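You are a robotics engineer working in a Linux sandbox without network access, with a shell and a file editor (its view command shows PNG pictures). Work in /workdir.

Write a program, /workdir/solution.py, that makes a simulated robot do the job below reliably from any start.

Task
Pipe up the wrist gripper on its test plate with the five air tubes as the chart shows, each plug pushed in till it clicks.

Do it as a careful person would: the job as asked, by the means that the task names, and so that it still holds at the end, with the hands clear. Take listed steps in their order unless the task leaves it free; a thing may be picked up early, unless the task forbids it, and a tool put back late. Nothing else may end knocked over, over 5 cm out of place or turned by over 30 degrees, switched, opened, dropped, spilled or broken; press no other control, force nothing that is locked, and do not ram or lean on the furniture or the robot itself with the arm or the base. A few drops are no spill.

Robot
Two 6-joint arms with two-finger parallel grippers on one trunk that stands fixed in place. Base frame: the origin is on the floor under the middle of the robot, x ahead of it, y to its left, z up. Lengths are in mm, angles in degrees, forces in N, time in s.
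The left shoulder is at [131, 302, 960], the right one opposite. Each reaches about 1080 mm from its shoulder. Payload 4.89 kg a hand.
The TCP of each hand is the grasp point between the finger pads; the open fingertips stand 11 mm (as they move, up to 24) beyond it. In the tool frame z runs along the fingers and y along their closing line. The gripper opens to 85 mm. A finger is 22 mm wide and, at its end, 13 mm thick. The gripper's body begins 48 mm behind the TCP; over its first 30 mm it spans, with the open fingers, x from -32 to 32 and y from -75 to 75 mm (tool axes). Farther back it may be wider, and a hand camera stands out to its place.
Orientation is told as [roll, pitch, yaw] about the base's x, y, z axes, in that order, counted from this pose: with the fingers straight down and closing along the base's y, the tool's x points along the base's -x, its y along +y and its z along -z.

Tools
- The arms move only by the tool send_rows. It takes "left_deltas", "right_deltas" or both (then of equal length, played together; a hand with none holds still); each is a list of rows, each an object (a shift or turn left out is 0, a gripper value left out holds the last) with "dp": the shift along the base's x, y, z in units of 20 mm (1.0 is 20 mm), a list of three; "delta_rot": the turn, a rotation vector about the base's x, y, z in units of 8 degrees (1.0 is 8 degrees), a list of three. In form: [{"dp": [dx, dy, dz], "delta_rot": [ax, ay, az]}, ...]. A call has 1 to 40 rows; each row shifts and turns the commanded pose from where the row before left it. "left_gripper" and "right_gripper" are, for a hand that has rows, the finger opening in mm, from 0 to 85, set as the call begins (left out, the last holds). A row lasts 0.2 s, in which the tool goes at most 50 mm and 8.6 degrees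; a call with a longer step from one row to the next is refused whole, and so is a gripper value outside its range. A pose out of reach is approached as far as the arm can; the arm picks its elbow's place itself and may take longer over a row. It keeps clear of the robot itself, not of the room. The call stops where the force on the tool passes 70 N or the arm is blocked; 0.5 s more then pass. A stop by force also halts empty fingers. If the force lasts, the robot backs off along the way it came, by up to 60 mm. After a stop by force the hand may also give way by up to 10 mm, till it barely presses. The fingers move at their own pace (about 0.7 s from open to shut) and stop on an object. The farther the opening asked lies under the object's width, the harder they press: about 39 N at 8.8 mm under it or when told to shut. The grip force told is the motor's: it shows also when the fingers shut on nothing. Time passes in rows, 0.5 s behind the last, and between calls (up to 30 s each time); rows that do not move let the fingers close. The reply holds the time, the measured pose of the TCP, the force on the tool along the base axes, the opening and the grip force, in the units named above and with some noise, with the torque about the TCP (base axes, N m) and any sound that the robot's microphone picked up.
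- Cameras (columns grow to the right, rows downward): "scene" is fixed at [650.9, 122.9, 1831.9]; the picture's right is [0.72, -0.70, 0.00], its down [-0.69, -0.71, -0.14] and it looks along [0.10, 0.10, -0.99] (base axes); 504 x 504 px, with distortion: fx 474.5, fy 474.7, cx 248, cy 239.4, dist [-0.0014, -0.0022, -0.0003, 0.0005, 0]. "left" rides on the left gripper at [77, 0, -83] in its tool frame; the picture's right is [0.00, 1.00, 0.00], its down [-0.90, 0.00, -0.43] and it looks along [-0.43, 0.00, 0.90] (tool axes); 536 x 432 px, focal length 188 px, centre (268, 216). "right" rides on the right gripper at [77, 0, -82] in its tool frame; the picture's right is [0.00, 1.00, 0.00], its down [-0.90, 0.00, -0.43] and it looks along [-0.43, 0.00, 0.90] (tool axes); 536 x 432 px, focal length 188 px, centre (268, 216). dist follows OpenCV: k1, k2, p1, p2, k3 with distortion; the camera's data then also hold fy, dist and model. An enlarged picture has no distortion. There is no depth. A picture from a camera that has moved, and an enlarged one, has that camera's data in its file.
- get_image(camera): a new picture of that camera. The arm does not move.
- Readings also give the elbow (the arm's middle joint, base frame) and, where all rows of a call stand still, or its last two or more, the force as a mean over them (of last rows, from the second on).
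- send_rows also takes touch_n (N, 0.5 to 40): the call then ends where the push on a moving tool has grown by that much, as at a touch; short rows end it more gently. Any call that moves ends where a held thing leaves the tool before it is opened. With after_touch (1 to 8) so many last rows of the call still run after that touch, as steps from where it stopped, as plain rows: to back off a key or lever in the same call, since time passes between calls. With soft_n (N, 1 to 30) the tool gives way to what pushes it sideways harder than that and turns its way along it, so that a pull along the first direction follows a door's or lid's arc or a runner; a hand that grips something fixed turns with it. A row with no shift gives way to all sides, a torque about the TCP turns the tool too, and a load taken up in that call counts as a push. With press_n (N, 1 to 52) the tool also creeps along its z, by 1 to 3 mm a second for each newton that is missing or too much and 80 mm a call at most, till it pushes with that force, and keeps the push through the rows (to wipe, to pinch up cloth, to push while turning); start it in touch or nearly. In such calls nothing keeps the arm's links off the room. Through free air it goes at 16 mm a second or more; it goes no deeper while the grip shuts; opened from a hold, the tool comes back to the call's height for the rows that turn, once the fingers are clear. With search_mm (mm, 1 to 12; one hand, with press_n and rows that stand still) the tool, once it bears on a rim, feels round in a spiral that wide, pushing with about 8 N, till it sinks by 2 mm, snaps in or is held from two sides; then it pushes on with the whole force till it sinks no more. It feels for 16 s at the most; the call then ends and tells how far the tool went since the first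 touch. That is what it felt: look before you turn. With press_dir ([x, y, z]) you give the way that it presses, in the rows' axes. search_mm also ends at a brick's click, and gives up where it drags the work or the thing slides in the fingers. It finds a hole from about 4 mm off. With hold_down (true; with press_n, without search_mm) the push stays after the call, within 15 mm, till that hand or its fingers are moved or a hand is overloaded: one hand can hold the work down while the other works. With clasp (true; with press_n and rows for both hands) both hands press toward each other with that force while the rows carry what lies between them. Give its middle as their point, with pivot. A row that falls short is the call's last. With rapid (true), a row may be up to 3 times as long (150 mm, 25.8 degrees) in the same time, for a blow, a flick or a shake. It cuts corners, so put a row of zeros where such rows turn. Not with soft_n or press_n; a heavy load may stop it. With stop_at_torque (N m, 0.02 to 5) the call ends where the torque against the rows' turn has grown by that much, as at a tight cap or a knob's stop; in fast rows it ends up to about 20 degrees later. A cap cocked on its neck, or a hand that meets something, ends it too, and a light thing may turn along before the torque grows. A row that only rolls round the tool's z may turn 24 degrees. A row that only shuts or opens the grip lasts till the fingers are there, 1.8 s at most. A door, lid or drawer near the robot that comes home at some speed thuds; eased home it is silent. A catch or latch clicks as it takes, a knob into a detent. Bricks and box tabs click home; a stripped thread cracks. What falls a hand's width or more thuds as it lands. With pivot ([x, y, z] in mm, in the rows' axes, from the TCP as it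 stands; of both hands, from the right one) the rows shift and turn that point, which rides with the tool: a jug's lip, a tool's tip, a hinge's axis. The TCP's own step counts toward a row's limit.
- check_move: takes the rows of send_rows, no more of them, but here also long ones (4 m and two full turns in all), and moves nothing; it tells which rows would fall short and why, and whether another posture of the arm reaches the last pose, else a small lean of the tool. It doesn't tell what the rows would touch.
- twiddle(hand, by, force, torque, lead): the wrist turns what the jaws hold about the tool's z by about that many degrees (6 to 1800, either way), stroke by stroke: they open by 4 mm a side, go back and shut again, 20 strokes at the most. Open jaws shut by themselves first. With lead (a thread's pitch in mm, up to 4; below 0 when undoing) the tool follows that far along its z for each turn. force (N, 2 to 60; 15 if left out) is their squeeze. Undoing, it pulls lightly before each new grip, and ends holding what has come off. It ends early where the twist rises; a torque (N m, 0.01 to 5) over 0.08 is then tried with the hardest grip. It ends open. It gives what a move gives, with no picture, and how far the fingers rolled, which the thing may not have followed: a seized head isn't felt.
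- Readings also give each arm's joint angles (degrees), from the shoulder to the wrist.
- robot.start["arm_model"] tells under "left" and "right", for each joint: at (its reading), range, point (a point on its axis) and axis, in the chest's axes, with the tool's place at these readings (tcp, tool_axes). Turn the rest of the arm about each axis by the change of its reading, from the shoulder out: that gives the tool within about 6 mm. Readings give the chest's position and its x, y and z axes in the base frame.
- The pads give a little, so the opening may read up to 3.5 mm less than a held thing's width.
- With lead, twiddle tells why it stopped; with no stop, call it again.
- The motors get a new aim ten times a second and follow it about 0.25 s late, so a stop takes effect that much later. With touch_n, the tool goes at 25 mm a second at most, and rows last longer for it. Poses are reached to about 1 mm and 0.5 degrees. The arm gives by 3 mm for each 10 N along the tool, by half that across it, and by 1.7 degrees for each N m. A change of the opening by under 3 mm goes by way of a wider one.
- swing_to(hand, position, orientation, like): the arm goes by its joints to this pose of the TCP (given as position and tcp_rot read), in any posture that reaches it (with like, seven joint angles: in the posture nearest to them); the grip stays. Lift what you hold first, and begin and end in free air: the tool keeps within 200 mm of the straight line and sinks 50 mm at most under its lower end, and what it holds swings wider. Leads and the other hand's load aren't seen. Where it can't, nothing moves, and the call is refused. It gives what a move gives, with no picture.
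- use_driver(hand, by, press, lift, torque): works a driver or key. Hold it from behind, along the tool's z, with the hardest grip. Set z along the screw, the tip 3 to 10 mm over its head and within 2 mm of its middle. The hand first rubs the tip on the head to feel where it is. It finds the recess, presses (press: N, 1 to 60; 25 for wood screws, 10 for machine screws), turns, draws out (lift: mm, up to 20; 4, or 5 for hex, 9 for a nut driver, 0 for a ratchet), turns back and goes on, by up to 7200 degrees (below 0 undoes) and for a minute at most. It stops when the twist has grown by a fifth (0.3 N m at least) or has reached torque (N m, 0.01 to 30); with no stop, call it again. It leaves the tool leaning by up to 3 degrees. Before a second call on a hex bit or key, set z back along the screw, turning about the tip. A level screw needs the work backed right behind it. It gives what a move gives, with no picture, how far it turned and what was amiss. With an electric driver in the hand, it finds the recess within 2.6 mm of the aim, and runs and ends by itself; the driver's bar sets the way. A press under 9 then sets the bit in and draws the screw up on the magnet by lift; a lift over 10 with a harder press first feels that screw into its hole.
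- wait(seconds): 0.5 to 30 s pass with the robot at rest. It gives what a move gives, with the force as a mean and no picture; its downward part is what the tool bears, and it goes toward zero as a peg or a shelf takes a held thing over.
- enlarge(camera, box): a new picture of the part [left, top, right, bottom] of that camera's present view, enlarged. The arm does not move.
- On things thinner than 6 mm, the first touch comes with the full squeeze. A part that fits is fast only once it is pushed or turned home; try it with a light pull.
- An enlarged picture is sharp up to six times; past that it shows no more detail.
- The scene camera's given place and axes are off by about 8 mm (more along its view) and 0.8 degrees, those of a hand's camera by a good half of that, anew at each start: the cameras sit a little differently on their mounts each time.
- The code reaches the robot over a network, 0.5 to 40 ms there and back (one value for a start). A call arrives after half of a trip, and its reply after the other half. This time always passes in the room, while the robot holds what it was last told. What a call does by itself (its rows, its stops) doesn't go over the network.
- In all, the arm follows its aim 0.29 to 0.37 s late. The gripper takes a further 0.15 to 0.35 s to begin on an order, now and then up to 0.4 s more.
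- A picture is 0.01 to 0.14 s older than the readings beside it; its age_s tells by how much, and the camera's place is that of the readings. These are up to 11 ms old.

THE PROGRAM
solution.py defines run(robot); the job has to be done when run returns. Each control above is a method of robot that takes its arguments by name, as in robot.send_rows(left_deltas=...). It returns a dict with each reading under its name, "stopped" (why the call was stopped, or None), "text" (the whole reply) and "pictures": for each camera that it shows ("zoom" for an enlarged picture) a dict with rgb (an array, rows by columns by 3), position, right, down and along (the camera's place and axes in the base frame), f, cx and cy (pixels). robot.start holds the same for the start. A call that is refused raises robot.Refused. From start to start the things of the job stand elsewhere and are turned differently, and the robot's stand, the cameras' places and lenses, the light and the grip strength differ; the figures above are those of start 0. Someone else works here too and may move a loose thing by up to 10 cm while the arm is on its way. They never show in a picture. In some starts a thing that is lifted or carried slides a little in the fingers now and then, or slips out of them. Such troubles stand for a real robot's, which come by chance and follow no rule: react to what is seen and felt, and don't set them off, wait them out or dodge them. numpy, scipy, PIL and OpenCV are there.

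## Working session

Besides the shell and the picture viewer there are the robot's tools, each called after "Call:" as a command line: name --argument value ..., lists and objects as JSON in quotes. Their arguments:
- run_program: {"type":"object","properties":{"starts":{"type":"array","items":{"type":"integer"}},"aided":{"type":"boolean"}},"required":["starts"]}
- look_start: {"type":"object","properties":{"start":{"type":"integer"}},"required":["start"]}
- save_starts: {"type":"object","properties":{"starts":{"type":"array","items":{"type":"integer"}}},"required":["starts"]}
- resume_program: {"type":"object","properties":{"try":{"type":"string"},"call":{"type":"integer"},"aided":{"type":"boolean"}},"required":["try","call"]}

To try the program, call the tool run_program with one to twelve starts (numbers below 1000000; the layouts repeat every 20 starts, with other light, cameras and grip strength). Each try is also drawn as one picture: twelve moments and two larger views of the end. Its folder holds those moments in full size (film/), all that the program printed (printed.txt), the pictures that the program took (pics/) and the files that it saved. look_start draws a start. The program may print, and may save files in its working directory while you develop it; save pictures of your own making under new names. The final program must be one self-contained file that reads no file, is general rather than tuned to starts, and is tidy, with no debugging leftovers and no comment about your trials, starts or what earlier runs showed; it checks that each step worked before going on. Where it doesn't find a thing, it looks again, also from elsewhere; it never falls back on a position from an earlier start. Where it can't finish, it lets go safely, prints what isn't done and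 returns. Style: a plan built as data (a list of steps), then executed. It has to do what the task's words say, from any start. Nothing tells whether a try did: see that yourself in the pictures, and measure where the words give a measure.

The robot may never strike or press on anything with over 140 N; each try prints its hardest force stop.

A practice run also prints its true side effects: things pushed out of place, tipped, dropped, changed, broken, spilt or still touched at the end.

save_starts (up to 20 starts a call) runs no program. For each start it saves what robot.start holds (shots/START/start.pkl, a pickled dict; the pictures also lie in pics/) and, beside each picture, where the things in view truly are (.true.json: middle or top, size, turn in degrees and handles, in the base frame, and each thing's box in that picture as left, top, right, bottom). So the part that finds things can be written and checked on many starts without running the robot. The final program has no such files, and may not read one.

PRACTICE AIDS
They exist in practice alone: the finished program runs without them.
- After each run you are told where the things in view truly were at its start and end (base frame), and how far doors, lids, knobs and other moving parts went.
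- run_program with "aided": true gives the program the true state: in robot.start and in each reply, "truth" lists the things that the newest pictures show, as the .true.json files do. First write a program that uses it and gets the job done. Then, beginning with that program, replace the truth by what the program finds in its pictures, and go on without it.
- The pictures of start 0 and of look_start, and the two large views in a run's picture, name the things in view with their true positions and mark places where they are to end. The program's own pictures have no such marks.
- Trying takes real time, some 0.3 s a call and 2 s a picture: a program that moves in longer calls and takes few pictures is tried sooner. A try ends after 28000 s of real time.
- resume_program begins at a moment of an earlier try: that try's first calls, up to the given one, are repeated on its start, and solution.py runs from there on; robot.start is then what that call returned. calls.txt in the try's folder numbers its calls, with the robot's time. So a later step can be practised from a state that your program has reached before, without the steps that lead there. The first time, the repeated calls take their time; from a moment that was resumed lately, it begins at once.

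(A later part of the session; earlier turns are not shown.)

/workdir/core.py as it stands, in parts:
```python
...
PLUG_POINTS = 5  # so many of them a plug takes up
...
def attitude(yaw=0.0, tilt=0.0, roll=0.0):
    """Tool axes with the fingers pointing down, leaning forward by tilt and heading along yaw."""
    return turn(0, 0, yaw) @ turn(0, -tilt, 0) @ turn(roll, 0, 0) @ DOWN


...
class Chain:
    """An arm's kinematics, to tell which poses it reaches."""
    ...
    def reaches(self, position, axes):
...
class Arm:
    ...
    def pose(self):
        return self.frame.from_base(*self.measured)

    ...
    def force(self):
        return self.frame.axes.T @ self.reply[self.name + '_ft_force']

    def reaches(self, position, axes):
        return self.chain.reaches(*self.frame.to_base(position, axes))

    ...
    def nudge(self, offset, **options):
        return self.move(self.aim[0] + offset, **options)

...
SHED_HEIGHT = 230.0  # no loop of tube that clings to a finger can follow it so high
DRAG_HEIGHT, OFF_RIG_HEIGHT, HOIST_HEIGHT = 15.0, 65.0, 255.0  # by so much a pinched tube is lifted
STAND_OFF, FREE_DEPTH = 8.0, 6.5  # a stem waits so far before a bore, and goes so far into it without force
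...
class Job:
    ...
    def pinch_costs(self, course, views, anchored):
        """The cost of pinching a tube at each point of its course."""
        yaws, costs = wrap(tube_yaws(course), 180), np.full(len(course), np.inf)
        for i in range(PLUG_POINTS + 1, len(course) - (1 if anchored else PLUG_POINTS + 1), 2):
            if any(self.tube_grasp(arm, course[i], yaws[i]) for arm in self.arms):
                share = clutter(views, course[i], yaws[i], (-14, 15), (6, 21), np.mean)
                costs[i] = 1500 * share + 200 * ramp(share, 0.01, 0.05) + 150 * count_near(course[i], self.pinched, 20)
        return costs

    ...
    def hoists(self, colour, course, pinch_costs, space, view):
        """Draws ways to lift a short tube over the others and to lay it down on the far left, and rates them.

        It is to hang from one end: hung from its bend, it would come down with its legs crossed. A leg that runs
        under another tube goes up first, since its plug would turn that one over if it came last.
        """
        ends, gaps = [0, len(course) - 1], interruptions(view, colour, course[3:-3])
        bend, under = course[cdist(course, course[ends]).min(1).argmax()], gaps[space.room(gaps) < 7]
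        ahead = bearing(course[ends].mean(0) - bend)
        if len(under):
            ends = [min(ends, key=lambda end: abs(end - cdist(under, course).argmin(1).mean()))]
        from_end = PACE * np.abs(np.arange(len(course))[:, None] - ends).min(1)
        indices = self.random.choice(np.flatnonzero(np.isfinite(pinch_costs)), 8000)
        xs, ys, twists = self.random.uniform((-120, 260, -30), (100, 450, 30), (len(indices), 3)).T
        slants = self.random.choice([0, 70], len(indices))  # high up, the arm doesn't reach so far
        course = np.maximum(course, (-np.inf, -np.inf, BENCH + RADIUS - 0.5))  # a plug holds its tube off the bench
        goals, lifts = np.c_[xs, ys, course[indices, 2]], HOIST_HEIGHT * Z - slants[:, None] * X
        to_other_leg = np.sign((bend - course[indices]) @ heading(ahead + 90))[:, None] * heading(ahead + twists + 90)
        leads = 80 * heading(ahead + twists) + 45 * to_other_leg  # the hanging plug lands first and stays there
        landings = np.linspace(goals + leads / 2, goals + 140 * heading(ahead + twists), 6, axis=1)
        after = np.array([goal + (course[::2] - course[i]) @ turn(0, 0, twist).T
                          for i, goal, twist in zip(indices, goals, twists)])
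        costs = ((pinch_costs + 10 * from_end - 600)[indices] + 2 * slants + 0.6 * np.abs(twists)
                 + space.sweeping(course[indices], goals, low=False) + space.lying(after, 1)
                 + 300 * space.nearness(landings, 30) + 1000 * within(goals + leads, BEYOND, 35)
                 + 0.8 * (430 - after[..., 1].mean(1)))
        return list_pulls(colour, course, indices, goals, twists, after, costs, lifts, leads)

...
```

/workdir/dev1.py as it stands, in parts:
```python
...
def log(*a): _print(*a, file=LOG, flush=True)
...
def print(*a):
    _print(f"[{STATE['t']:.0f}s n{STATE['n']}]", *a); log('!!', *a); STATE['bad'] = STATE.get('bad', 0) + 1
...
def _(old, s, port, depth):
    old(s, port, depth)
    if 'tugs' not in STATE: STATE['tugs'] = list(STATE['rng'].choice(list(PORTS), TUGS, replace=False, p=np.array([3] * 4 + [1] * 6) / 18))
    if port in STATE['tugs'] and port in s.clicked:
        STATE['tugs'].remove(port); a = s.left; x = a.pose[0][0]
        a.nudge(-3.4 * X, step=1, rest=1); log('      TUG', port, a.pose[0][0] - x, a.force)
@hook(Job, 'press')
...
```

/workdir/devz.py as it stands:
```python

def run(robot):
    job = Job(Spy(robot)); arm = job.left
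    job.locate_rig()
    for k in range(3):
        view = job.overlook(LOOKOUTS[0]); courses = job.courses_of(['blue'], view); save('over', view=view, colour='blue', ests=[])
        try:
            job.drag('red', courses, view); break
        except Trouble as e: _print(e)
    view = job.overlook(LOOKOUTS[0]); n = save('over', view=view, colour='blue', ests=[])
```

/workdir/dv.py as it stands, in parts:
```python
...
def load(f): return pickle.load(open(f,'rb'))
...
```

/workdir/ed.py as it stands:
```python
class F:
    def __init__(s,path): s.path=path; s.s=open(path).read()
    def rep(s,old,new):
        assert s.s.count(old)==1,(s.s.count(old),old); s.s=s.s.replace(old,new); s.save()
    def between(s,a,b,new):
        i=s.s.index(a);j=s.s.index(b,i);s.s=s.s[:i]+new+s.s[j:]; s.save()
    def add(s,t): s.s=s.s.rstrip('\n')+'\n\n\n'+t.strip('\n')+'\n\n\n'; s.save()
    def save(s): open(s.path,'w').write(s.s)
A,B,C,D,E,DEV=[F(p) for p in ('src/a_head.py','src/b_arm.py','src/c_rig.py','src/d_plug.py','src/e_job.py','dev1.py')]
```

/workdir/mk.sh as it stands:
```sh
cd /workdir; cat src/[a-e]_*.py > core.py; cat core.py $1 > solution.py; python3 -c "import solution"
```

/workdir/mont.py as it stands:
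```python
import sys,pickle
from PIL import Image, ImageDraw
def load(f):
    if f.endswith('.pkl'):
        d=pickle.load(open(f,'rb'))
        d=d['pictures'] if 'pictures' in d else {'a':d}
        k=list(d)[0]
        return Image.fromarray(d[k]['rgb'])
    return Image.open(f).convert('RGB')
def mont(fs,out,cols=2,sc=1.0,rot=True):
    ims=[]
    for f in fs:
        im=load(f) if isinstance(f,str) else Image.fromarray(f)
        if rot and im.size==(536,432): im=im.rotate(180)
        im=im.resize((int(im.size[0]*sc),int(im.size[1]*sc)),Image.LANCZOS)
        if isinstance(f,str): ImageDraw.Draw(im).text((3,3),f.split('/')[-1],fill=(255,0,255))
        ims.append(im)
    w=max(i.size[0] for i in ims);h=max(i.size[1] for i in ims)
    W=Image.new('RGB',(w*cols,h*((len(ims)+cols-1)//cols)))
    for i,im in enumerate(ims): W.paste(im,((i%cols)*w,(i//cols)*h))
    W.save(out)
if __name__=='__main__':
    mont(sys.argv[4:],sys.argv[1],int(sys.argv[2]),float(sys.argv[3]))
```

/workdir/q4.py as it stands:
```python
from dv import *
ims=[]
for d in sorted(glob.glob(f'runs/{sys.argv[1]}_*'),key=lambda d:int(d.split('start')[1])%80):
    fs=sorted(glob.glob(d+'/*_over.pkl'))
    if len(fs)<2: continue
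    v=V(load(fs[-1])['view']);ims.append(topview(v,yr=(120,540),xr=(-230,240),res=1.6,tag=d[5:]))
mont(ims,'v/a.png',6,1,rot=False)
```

View /workdir/v/a.png

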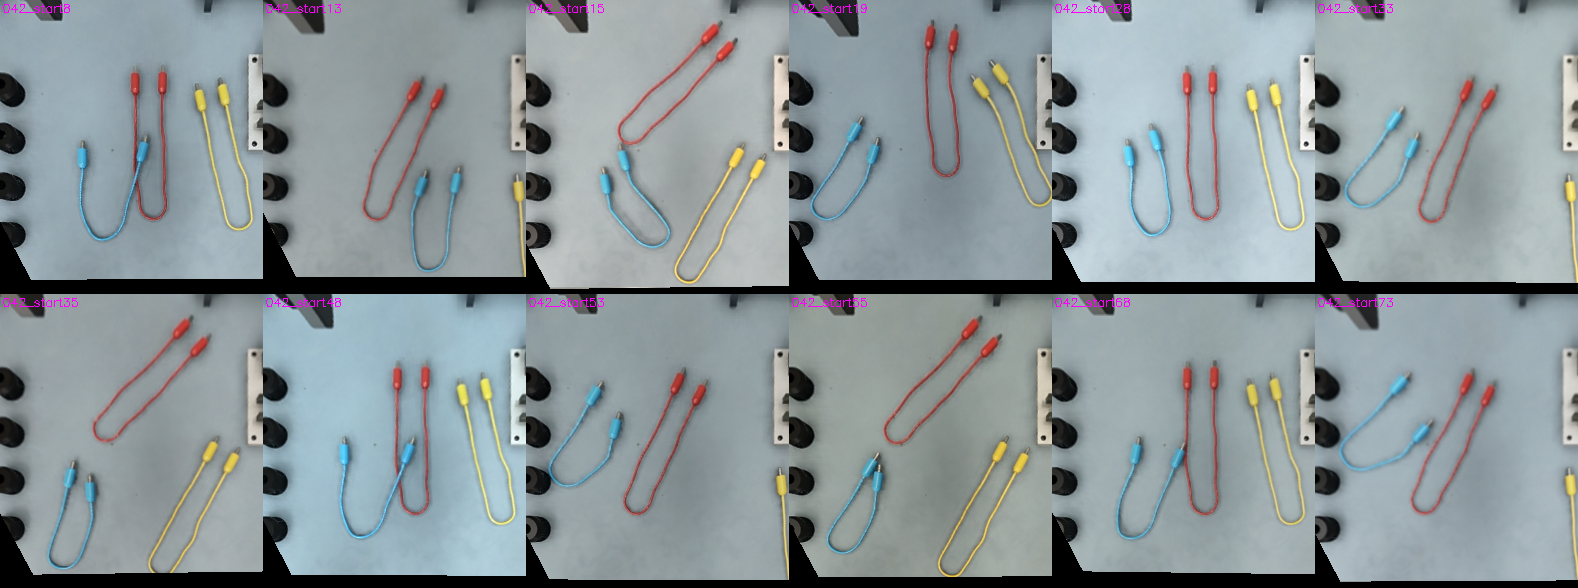

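```bash
cd /workdir; cat > q7.py <<'EOF'
from dv import *
s=load('shots/0/start.pkl') if glob.glob('shots/0/start.pkl') else None
ch=Chain(s['arm_model']['left'],np.array(s['chest position'],float))
for z in (246,266,281,300):
    for y in (283,337,400):
        for yaw in (-15,10):
            xs=[x for x in range(0,200,5) if ch.reaches(np.array([816+x,180+y,773+z],float),attitude(yaw))]
            print(z,y,yaw,max(xs),end=' | ')
    print()
EOF
python3 q7.py
```

```text
246 283 -15 105 | 246 283 10 105 | 246 337 -15 100 | 246 337 10 100 | 246 400 -15 90 | 246 400 10 90 | 
266 283 -15 95 | 266 283 10 95 | 266 337 -15 90 | 266 337 10 90 | 266 400 -15 80 | 266 400 10 80 | 
281 283 -15 90 | 281 283 10 90 | 281 337 -15 85 | 281 337 10 85 | 281 400 -15 75 | 281 400 10 75 | 
300 283 -15 80 | 300 283 10 80 | 300 337 -15 75 | 300 337 10 75 | 300 400 -15 65 | 300 400 10 65 | 
```

```bash
cd /workdir; cat > p17.py <<'EOF'
from ed import *
E.rep("15.0, 65.0, 255.0", "15.0, 65.0, 285.0")
E.rep("self.random.choice([0, 70], len(indices))", "self.random.choice([0, 45, 90], len(indices))")
E.rep("range(PLUG_POINTS + 1, len(course) - (1 if anchored else PLUG_POINTS + 1), 2)", "range(PLUG_POINTS + 2, len(course) - (1 if anchored else PLUG_POINTS + 2), 2)")
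E.rep("abs(end - cdist(under, course).argmin(1).mean()))]", "abs(end - np.median(cdist(under, course).argmin(1))))]")
EOF
python3 p17.py; cat dev1.py devz.py > devzz.py; sh mk.sh devzz.py; rm -f log.txt; awk 'length>120' core.py
```

```text
(no output)
```

Call:
run_program --starts '[15,35,55,8,28,48,68,13,33,53]' --aided true

```text
start 15: the program ran to its end; ended at 91 s after 40 calls; force stops 0; side effects: none; picture: runs/043_start15/film.png
truly, at the start (base frame, mm): blue air tube middle [844.0, 547.0, 743.0]; blue tube plug middle [935.0, 545.0, 747.0], turned -103.0 degrees; blue tube plug middle [927.0, 508.0, 747.0], turned -103.0 degrees; red air tube middle [891.0, 489.0, 743.0]; red tube plug middle [1000.0, 425.0, 747.0], turned -129.0 degrees; red tube plug middle [976.0, 396.0, 747.0], turned -130.0 degrees; yellow air tube middle [690.0, 424.0, 743.0]; yellow tube plug middle [809.0, 382.0, 747.0], turned -118.0 degrees; yellow tube plug middle [790.0, 348.0, 747.0], turned -118.0 degrees; green air tube middle [740.0, -31.0, 743.0]; green tube plug middle [864.0, -2.0, 747.0], turned -94.0 degrees; green tube plug middle [873.0, -39.0, 747.0], turned -83.0 degrees; black air tube middle [682.0, -50.0, 744.0]; black tube plug middle [820.0, -88.0, 747.0], turned -114.0 degrees; black tube plug middle [784.0, -129.0, 747.0], turned -110.0 degrees; white element middle [725.0, -265.0, 776.0], turned -90.0 degrees
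truly, at the end (base frame, mm): blue air tube middle [660.0, 609.0, 743.0]; blue tube plug middle [760.0, 616.0, 747.0], turned -99.0 degrees; blue tube plug middle [732.0, 579.0, 747.0], turned -76.0 degrees; red air tube middle [901.0, 498.0, 743.0]; red tube plug middle [1003.0, 423.0, 747.0], turned -132.0 degrees; red tube plug middle [975.0, 398.0, 747.0], turned -135.0 degrees; yellow air tube middle [690.0, 424.0, 743.0]; yellow tube plug middle [809.0, 382.0, 747.0], turned -118.0 degrees; yellow tube plug middle [790.0, 348.0, 747.0], turned -118.0 degrees; green air tube middle [740.0, -31.0, 743.0]; green tube plug middle [864.0, -2.0, 747.0], turned -94.0 degrees; green tube plug middle [873.0, -39.0, 747.0], turned -83.0 degrees; black air tube middle [682.0, -50.0, 744.0]; black tube plug middle [820.0, -88.0, 747.0], turned -114.0 degrees; black tube plug middle [784.0, -129.0, 747.0], turned -110.0 degrees; star knob middle [745.0, -380.0, 887.0], turned -90.0 degrees

start 35: the program ran to its end; ended at 92 s after 46 calls; force stops 0; side effects: none; picture: runs/043_start35/film.png
truly, at the start (base frame, mm): blue air tube middle [844.0, 547.0, 743.0]; blue tube plug middle [935.0, 545.0, 747.0], turned -103.0 degrees; blue tube plug middle [927.0, 508.0, 747.0], turned -103.0 degrees; red air tube middle [891.0, 489.0, 743.0]; red tube plug middle [1000.0, 425.0, 747.0], turned -129.0 degrees; red tube plug middle [976.0, 396.0, 747.0], turned -130.0 degrees; yellow air tube middle [690.0, 424.0, 743.0]; yellow tube plug middle [809.0, 382.0, 747.0], turned -118.0 degrees; yellow tube plug middle [790.0, 348.0, 747.0], turned -118.0 degrees; green air tube middle [740.0, -31.0, 743.0]; green tube plug middle [864.0,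 -2.0, 747.0], turned -94.0 degrees; green tube plug middle [873.0, -39.0, 747.0], turned -83.0 degrees; black air tube middle [682.0, -50.0, 744.0]; black tube plug middle [820.0, -88.0, 747.0], turned -114.0 degrees; black tube plug middle [784.0, -129.0, 747.0], turned -110.0 degrees; white element middle [725.0, -265.0, 776.0], turned -90.0 degrees
truly, at the end (base frame, mm): blue air tube middle [700.0, 607.0, 743.0]; blue tube plug middle [801.0, 616.0, 747.0], turned -99.0 degrees; blue tube plug middle [770.0, 571.0, 747.0], turned -81.0 degrees; red air tube middle [902.0, 501.0, 743.0]; red tube plug middle [999.0, 421.0, 747.0], turned -135.0 degrees; red tube plug middle [971.0, 396.0, 747.0], turned -138.0 degrees; yellow air tube middle [690.0, 424.0, 743.0]; yellow tube plug middle [809.0, 382.0, 747.0], turned -118.0 degrees; yellow tube plug middle [790.0, 348.0, 747.0], turned -118.0 degrees; green air tube middle [740.0, -31.0, 743.0]; green tube plug middle [864.0, -2.0, 747.0], turned -94.0 degrees; green tube plug middle [873.0, -39.0, 747.0], turned -83.0 degrees; black air tube middle [682.0, -50.0, 744.0]; black tube plug middle [820.0, -88.0, 747.0], turned -114.0 degrees; black tube plug middle [784.0, -129.0, 747.0], turned -110.0 degrees; star knob middle [745.0, -380.0, 887.0], turned -90.0 degrees

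start 55: the program ran to its end; ended at 89 s after 41 calls; force stops 0; side effects: none; picture: runs/043_start55/film.png
truly, at the start (base frame, mm): blue air tube middle [844.0, 547.0, 743.0]; blue tube plug middle [935.0, 545.0, 747.0], turned -103.0 degrees; blue tube plug middle [926.0, 508.0, 747.0], turned -103.0 degrees; red air tube middle [891.0, 489.0, 743.0]; red tube plug middle [999.0, 426.0, 747.0], turned -129.0 degrees; red tube plug middle [976.0, 396.0, 747.0], turned -130.0 degrees; yellow air tube middle [690.0, 425.0, 743.0]; yellow tube plug middle [808.0, 382.0, 747.0], turned -118.0 degrees; yellow tube plug middle [790.0, 349.0, 747.0], turned -118.0 degrees; green air tube middle [740.0, -31.0, 743.0]; green tube plug middle [864.0, -1.0, 747.0], turned -94.0 degrees; green tube plug middle [873.0, -39.0, 747.0], turned -83.0 degrees; black air tube middle [682.0, -49.0, 744.0]; black tube plug middle [820.0, -88.0, 747.0], turned -114.0 degrees; black tube plug middle [784.0, -129.0, 747.0], turned -110.0 degrees; knurled collet nut middle [680.0, 704.0, 753.0], turned 180.0 degrees
truly, at the end (base frame, mm): blue air tube middle [696.0, 597.0, 743.0]; blue tube plug middle [793.0, 606.0, 747.0], turned -97.0 degrees; blue tube plug middle [774.0, 571.0, 747.0], turned -81.0 degrees; red air tube middle [900.0, 499.0, 743.0]; red tube plug middle [1004.0, 426.0, 747.0], turned -132.0 degrees; red tube plug middle [974.0, 398.0, 747.0], turned -134.0 degrees; yellow air tube middle [690.0, 425.0, 743.0]; yellow tube plug middle [808.0, 382.0, 747.0], turned -118.0 degrees; yellow tube plug middle [790.0, 349.0, 747.0], turned -118.0 degrees; green air tube middle [740.0, -31.0, 743.0]; green tube plug middle [864.0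, -1.0, 747.0], turned -94.0 degrees; green tube plug middle [873.0, -39.0, 747.0], turned -83.0 degrees; black air tube middle [682.0, -49.0, 744.0]; black tube plug middle [820.0, -88.0, 747.0], turned -114.0 degrees; black tube plug middle [784.0, -129.0, 747.0], turned -110.0 degrees; star knob middle [745.0, -380.0, 887.0], turned -90.0 degrees

start 8: the program ran to its end; ended at 91 s after 40 calls; force stops 0; side effects: none; picture: runs/043_start8/film.png
truly, at the start (base frame, mm): blue air tube middle [924.0, 449.0, 744.0]; blue tube plug middle [1007.0, 469.0, 747.0], turned -78.0 degrees; blue tube plug middle [1015.0, 432.0, 747.0], turned -78.0 degrees; red air tube middle [803.0, 481.0, 743.0]; red tube plug middle [926.0, 504.0, 747.0], turned -88.0 degrees; red tube plug middle [928.0, 466.0, 747.0], turned -88.0 degrees; yellow air tube middle [783.0, 355.0, 743.0]; yellow tube plug middle [899.0, 402.0, 747.0], turned -76.0 degrees; yellow tube plug middle [908.0, 365.0, 747.0], turned -76.0 degrees; green air tube middle [864.0, 12.0, 743.0]; green tube plug middle [996.0, 18.0, 747.0], turned -104.0 degrees; green tube plug middle [987.0, -19.0, 747.0], turned -104.0 degrees; black air tube middle [805.0, -163.0, 743.0]; black tube plug middle [922.0, -95.0, 747.0], turned -68.0 degrees; black tube plug middle [937.0, -130.0, 747.0], turned -68.0 degrees; knurled collet nut middle [680.0, 704.0, 753.0], turned 180.0 degrees
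truly, at the end (base frame, mm): blue air tube middle [766.0, 558.0, 744.0]; blue tube plug middle [833.0, 609.0, 747.0], turned -64.0 degrees; blue tube plug middle [864.0, 566.0, 747.0], turned -64.0 degrees; red air tube middle [802.0, 481.0, 743.0]; red tube plug middle [926.0, 504.0, 747.0], turned -88.0 degrees; red tube plug middle [927.0, 465.0, 747.0], turned -89.0 degrees; yellow air tube middle [783.0, 355.0, 743.0]; yellow tube plug middle [899.0, 402.0, 747.0], turned -76.0 degrees; yellow tube plug middle [908.0, 365.0, 747.0], turned -76.0 degrees; green air tube middle [864.0, 12.0, 743.0]; green tube plug middle [996.0, 18.0, 747.0], turned -104.0 degrees; green tube plug middle [987.0, -19.0, 747.0], turned -104.0 degrees; black air tube middle [805.0, -163.0, 743.0]; black tube plug middle [922.0, -95.0, 747.0], turned -68.0 degrees; black tube plug middle [937.0, -130.0, 747.0], turned -68.0 degrees; star knob middle [745.0, -380.0, 887.0], turned -90.0 degrees

start 28: the program ran to its end; ended at 91 s after 41 calls; force stops 0; side effects: none; picture: runs/043_start28/film.png
truly, at the start (base frame, mm): blue air tube middle [924.0, 448.0, 744.0]; blue tube plug middle [1007.0, 469.0, 747.0], turned -78.0 degrees; blue tube plug middle [1015.0, 431.0, 747.0], turned -78.0 degrees; red air tube middle [803.0, 480.0, 743.0]; red tube plug middle [927.0, 504.0, 747.0], turned -88.0 degrees; red tube plug middle [928.0, 466.0, 747.0], turned -88.0 degrees; yellow air tube middle [783.0, 354.0, 743.0]; yellow tube plug middle [899.0, 401.0, 747.0], turned -76.0 degrees; yellow tube plug middle [908.0, 365.0, 747.0], turned -76.0 degrees; green air tube middle [864.0, 11.0, 743.0]; green tube plug middle [996.0, 17.0, 747.0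], turned -104.0 degrees; green tube plug middle [987.0, -19.0, 747.0], turned -104.0 degrees; black air tube middle [805.0, -163.0, 743.0]; black tube plug middle [922.0, -95.0, 747.0], turned -68.0 degrees; black tube plug middle [937.0, -130.0, 747.0], turned -68.0 degrees; star knob middle [745.0, -380.0, 887.0], turned -90.0 degrees
truly, at the end (base frame, mm): blue air tube middle [761.0, 564.0, 744.0]; blue tube plug middle [834.0, 599.0, 747.0], turned -75.0 degrees; blue tube plug middle [856.0, 571.0, 747.0], turned -64.0 degrees; red air tube middle [803.0, 480.0, 743.0]; red tube plug middle [927.0, 504.0, 747.0], turned -88.0 degrees; red tube plug middle [927.0, 465.0, 747.0], turned -89.0 degrees; yellow air tube middle [783.0, 354.0, 743.0]; yellow tube plug middle [899.0, 401.0, 747.0], turned -76.0 degrees; yellow tube plug middle [908.0, 365.0, 747.0], turned -76.0 degrees; green air tube middle [864.0, 11.0, 743.0]; green tube plug middle [996.0, 17.0, 747.0], turned -104.0 degrees; green tube plug middle [987.0, -19.0, 747.0], turned -104.0 degrees; black air tube middle [805.0, -163.0, 743.0]; black tube plug middle [922.0, -95.0, 747.0], turned -68.0 degrees; black tube plug middle [937.0, -130.0, 747.0], turned -68.0 degrees; star knob middle [745.0, -380.0, 887.0], turned -90.0 degrees

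start 48: the program ran to its end; ended at 90 s after 41 calls; force stops 0; side effects: none; picture: runs/043_start48/film.png
truly, at the start (base frame, mm): blue air tube middle [924.0, 448.0, 744.0]; blue tube plug middle [1007.0, 469.0, 747.0], turned -78.0 degrees; blue tube plug middle [1015.0, 431.0, 747.0], turned -78.0 degrees; red air tube middle [803.0, 480.0, 743.0]; red tube plug middle [927.0, 504.0, 747.0], turned -88.0 degrees; red tube plug middle [928.0, 466.0, 747.0], turned -88.0 degrees; yellow air tube middle [783.0, 354.0, 743.0]; yellow tube plug middle [899.0, 401.0, 747.0], turned -76.0 degrees; yellow tube plug middle [908.0, 365.0, 747.0], turned -76.0 degrees; green air tube middle [864.0, 11.0, 743.0]; green tube plug middle [996.0, 17.0, 747.0], turned -104.0 degrees; green tube plug middle [987.0, -19.0, 747.0], turned -104.0 degrees; black air tube middle [805.0, -163.0, 743.0]; black tube plug middle [922.0, -95.0, 747.0], turned -68.0 degrees; black tube plug middle [937.0, -130.0, 747.0], turned -68.0 degrees; white element middle [725.0, -265.0, 776.0], turned -90.0 degrees
truly, at the end (base frame, mm): blue air tube middle [765.0, 563.0, 744.0]; blue tube plug middle [836.0, 604.0, 747.0], turned -71.0 degrees; blue tube plug middle [861.0, 571.0, 747.0], turned -65.0 degrees; red air tube middle [803.0, 480.0, 743.0]; red tube plug middle [927.0, 504.0, 747.0], turned -88.0 degrees; red tube plug middle [928.0, 462.0, 747.0], turned -91.0 degrees; yellow air tube middle [783.0, 354.0, 743.0]; yellow tube plug middle [899.0, 401.0, 747.0], turned -76.0 degrees; yellow tube plug middle [908.0, 365.0, 747.0], turned -76.0 degrees; green air tube middle [864.0, 11.0, 743.0]; green tube plug middle [996.0, 17.0, 747.0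], turned -104.0 degrees; green tube plug middle [987.0, -19.0, 747.0], turned -104.0 degrees; black air tube middle [805.0, -163.0, 743.0]; black tube plug middle [922.0, -95.0, 747.0], turned -68.0 degrees; black tube plug middle [937.0, -130.0, 747.0], turned -68.0 degrees; star knob middle [745.0, -380.0, 887.0], turned -90.0 degrees

start 68: the program ran to its end; ended at 89 s after 41 calls; force stops 0; side effects: none; picture: runs/043_start68/film.png
truly, at the start (base frame, mm): blue air tube middle [924.0, 448.0, 744.0]; blue tube plug middle [1007.0, 469.0, 747.0], turned -78.0 degrees; blue tube plug middle [1015.0, 431.0, 747.0], turned -78.0 degrees; red air tube middle [803.0, 480.0, 743.0]; red tube plug middle [927.0, 504.0, 747.0], turned -88.0 degrees; red tube plug middle [928.0, 466.0, 747.0], turned -88.0 degrees; yellow air tube middle [783.0, 354.0, 743.0]; yellow tube plug middle [899.0, 401.0, 747.0], turned -76.0 degrees; yellow tube plug middle [908.0, 365.0, 747.0], turned -76.0 degrees; green air tube middle [864.0, 11.0, 743.0]; green tube plug middle [996.0, 17.0, 747.0], turned -104.0 degrees; green tube plug middle [987.0, -19.0, 747.0], turned -104.0 degrees; black air tube middle [805.0, -163.0, 743.0]; black tube plug middle [922.0, -95.0, 747.0], turned -68.0 degrees; black tube plug middle [937.0, -130.0, 747.0], turned -68.0 degrees; white element middle [725.0, -265.0, 776.0], turned -90.0 degrees
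truly, at the end (base frame, mm): blue air tube middle [767.0, 563.0, 744.0]; blue tube plug middle [839.0, 602.0, 747.0], turned -73.0 degrees; blue tube plug middle [862.0, 575.0, 747.0], turned -62.0 degrees; red air tube middle [803.0, 480.0, 743.0]; red tube plug middle [927.0, 504.0, 747.0], turned -88.0 degrees; red tube plug middle [927.0, 462.0, 747.0], turned -91.0 degrees; yellow air tube middle [783.0, 354.0, 743.0]; yellow tube plug middle [899.0, 401.0, 747.0], turned -76.0 degrees; yellow tube plug middle [908.0, 365.0, 747.0], turned -76.0 degrees; green air tube middle [864.0, 11.0, 743.0]; green tube plug middle [996.0, 17.0, 747.0], turned -104.0 degrees; green tube plug middle [987.0, -19.0, 747.0], turned -104.0 degrees; black air tube middle [805.0, -163.0, 743.0]; black tube plug middle [922.0, -95.0, 747.0], turned -68.0 degrees; black tube plug middle [937.0, -130.0, 747.0], turned -68.0 degrees; star knob middle [745.0, -380.0, 887.0], turned -90.0 degrees

start 13: the program ran to its end; ended at 84 s after 41 calls; force stops 0; side effects: none; picture: runs/043_start13/film.png
truly, at the start (base frame, mm): blue air tube middle [705.0, 525.0, 745.0]; blue tube plug middle [788.0, 558.0, 747.0], turned -80.0 degrees; blue tube plug middle [798.0, 519.0, 747.0], turned -83.0 degrees; red air tube middle [796.0, 512.0, 743.0]; red tube plug middle [916.0, 476.0, 747.0], turned -116.0 degrees; red tube plug middle [900.0, 441.0, 747.0], turned -116.0 degrees; yellow air tube middle [635.0, 281.0, 742.0]; yellow tube plug middle [757.0, 313.0, 747.0], turned -84.0 degrees; yellow tube plug middle [761.0, 275.0, 747.0], turned -84.0 degrees; green air tube middle [872.0, -36.0, 743.0]; green tube plug middle [999.0, -9.0, 747.0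], turned -90.0 degrees; green tube plug middle [1002.0, -47.0, 747.0], turned -86.0 degrees; black air tube middle [803.0, -46.0, 744.0]; black tube plug middle [936.0, -73.0, 747.0], turned -109.0 degrees; black tube plug middle [923.0, -108.0, 747.0], turned -104.0 degrees; star knob middle [745.0, -380.0, 887.0], turned -90.0 degrees
truly, at the end (base frame, mm): blue air tube middle [679.0, 484.0, 743.0]; blue tube plug middle [776.0, 466.0, 747.0], turned -113.0 degrees; blue tube plug middle [745.0, 440.0, 747.0], turned -93.0 degrees; red air tube middle [796.0, 512.0, 743.0]; red tube plug middle [916.0, 476.0, 747.0], turned -115.0 degrees; red tube plug middle [900.0, 441.0, 747.0], turned -118.0 degrees; yellow air tube middle [635.0, 281.0, 742.0]; yellow tube plug middle [757.0, 313.0, 747.0], turned -84.0 degrees; yellow tube plug middle [761.0, 275.0, 747.0], turned -84.0 degrees; green air tube middle [872.0, -36.0, 743.0]; green tube plug middle [999.0, -9.0, 747.0], turned -90.0 degrees; green tube plug middle [1002.0, -47.0, 747.0], turned -86.0 degrees; black air tube middle [803.0, -46.0, 744.0]; black tube plug middle [936.0, -73.0, 747.0], turned -109.0 degrees; black tube plug middle [923.0, -108.0, 747.0], turned -104.0 degrees; star knob middle [745.0, -380.0, 887.0], turned -90.0 degrees

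start 33: the program ran to its end; ended at 87 s after 40 calls; force stops 0; side effects: none; picture: runs/043_start33/film.png
truly, at the start (base frame, mm): blue air tube middle [705.0, 525.0, 745.0]; blue tube plug middle [788.0, 558.0, 747.0], turned -80.0 degrees; blue tube plug middle [798.0, 519.0, 747.0], turned -83.0 degrees; red air tube middle [796.0, 512.0, 743.0]; red tube plug middle [916.0, 476.0, 747.0], turned -116.0 degrees; red tube plug middle [900.0, 441.0, 747.0], turned -116.0 degrees; yellow air tube middle [635.0, 281.0, 742.0]; yellow tube plug middle [757.0, 313.0, 747.0], turned -84.0 degrees; yellow tube plug middle [761.0, 275.0, 747.0], turned -84.0 degrees; green air tube middle [872.0, -36.0, 743.0]; green tube plug middle [999.0, -9.0, 747.0], turned -90.0 degrees; green tube plug middle [1002.0, -47.0, 747.0], turned -86.0 degrees; black air tube middle [803.0, -46.0, 744.0]; black tube plug middle [936.0, -73.0, 747.0], turned -109.0 degrees; black tube plug middle [923.0, -108.0, 747.0], turned -104.0 degrees; white element middle [725.0, -265.0, 776.0], turned -90.0 degrees
truly, at the end (base frame, mm): blue air tube middle [659.0, 443.0, 743.0]; blue tube plug middle [739.0, 458.0, 747.0], turned -108.0 degrees; blue tube plug middle [752.0, 421.0, 747.0], turned -91.0 degrees; red air tube middle [796.0, 511.0, 743.0]; red tube plug middle [917.0, 475.0, 747.0], turned -119.0 degrees; red tube plug middle [901.0, 441.0, 747.0], turned -116.0 degrees; yellow air tube middle [635.0, 281.0, 742.0]; yellow tube plug middle [757.0, 313.0, 747.0], turned -84.0 degrees; yellow tube plug middle [761.0, 275.0, 747.0], turned -84.0 degrees; green air tube middle [872.0, -36.0, 743.0]; green tube plug middle [999.0, -9.0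, 747.0], turned -90.0 degrees; green tube plug middle [1002.0, -47.0, 747.0], turned -86.0 degrees; black air tube middle [803.0, -46.0, 744.0]; black tube plug middle [936.0, -73.0, 747.0], turned -109.0 degrees; black tube plug middle [923.0, -108.0, 747.0], turned -104.0 degrees; star knob middle [745.0, -380.0, 887.0], turned -90.0 degrees

start 53: the program ran to its end; ended at 88 s after 40 calls; force stops 0; side effects: none; picture: runs/043_start53/film.png
truly, at the start (base frame, mm): blue air tube middle [705.0, 525.0, 745.0]; blue tube plug middle [788.0, 558.0, 747.0], turned -80.0 degrees; blue tube plug middle [798.0, 519.0, 747.0], turned -83.0 degrees; red air tube middle [796.0, 512.0, 743.0]; red tube plug middle [916.0, 476.0, 747.0], turned -116.0 degrees; red tube plug middle [900.0, 441.0, 747.0], turned -116.0 degrees; yellow air tube middle [635.0, 281.0, 742.0]; yellow tube plug middle [757.0, 313.0, 747.0], turned -84.0 degrees; yellow tube plug middle [761.0, 275.0, 747.0], turned -84.0 degrees; green air tube middle [872.0, -36.0, 743.0]; green tube plug middle [999.0, -9.0, 747.0], turned -90.0 degrees; green tube plug middle [1002.0, -47.0, 747.0], turned -86.0 degrees; black air tube middle [803.0, -46.0, 744.0]; black tube plug middle [936.0, -73.0, 747.0], turned -109.0 degrees; black tube plug middle [923.0, -108.0, 747.0], turned -104.0 degrees; white element middle [725.0, -265.0, 776.0], turned -90.0 degrees
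truly, at the end (base frame, mm): blue air tube middle [658.0, 448.0, 743.0]; blue tube plug middle [742.0, 459.0, 747.0], turned -106.0 degrees; blue tube plug middle [749.0, 425.0, 747.0], turned -93.0 degrees; red air tube middle [796.0, 511.0, 743.0]; red tube plug middle [917.0, 475.0, 747.0], turned -117.0 degrees; red tube plug middle [900.0, 441.0, 747.0], turned -116.0 degrees; yellow air tube middle [635.0, 281.0, 742.0]; yellow tube plug middle [757.0, 313.0, 747.0], turned -84.0 degrees; yellow tube plug middle [761.0, 275.0, 747.0], turned -84.0 degrees; green air tube middle [872.0, -36.0, 743.0]; green tube plug middle [999.0, -9.0, 747.0], turned -90.0 degrees; green tube plug middle [1002.0, -47.0, 747.0], turned -86.0 degrees; black air tube middle [803.0, -46.0, 744.0]; black tube plug middle [936.0, -73.0, 747.0], turned -109.0 degrees; black tube plug middle [923.0, -108.0, 747.0], turned -104.0 degrees; star knob middle [745.0, -380.0, 887.0], turned -90.0 degrees
```

```bash
cd /workdir; python3 q4.py 043; for d in runs/043*start[135]3; do echo $d; grep -h "pull \|take\|STOP\|heard" $d/log.txt | cut -c1-140; done
```

```text
runs/043_start13
      pull 4490 blue left cost 561 [-62.7 333.7 -26.5] -> [-115.4  264.9] twist -11 lift [  0.   0. 285.] plug (-58,299,-25,y-3)
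      take left lean 0 at [-62.8 334.1  -8.9] err [ 0.6 -0.9  3.9] w 3.3 slack 6.0
runs/043_start33
      pull 4471 blue left cost 232 [-62.4 373.  -26.5] -> [-114.7  288.7] twist -27 lift [  0.   0. 285.] plug (-64,268,-25,y-22)
      take left lean 0 at [-62.4 373.   -8.9] err [0.4 0.4 3.8] w 3.3 slack 6.0
runs/043_start53
      pull 4468 blue left cost 392 [-66.8 371.5 -26.5] -> [-114.7  288.7] twist -27 lift [  0.   0. 285.] plug (-62,271,-26,y-19)
      take left lean 0 at [-67.  372.5  -8.9] err [-0.2  0.5  3.8] w 3.8 slack 6.0
```

View /workdir/v/a.png

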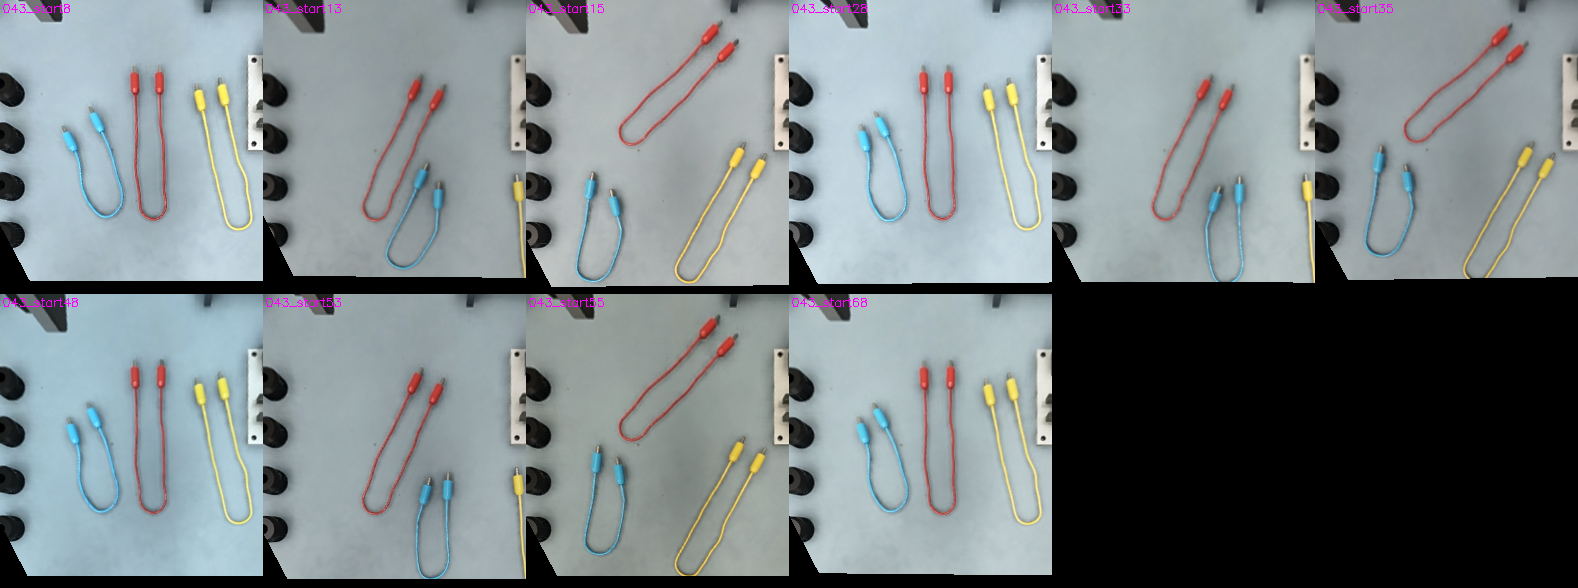

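```bash
cd /workdir; cat > p18.py <<'EOF'
from ed import *
E.rep("+ 0.8 * (430 - after[..., 1].mean(1)))", "+ 3 * np.maximum(410 - after[..., 1].mean(1), 0))")
DEV.rep("""        a.nudge(-3.4 * X, step=1, rest=1); log(""", """        for _ in range(12):
            a.nudge(-0.8 * X, step=1, rest=2)
            if a.pose[0][0] - x < -3.6 or a.force[0] > 5: break
        log(""")
EOF
python3 p18.py; sh mk.sh dev1.py; rm -f log.txt; awk 'length>120' core.py; grep -n "push by" runs/038_start200/log.txt | head -4
```

```text
8:      push by 8.5 to [-24.4 -87.9  17.8] F [-4.3 -0.9 -1.1] clicks 0
9:      push by 9.7 to [-14.7 -88.1  17.6] F [-32.5   3.2   5.3] clicks 1
15:      push by 10.1 to [-25.8 -45.9  18.3] F [-3.4 -0.2 -0.2] clicks 1
16:      push by 8.7 to [-17.1 -46.1  18.2] F [-28.6   2.9   4.5] clicks 2
```

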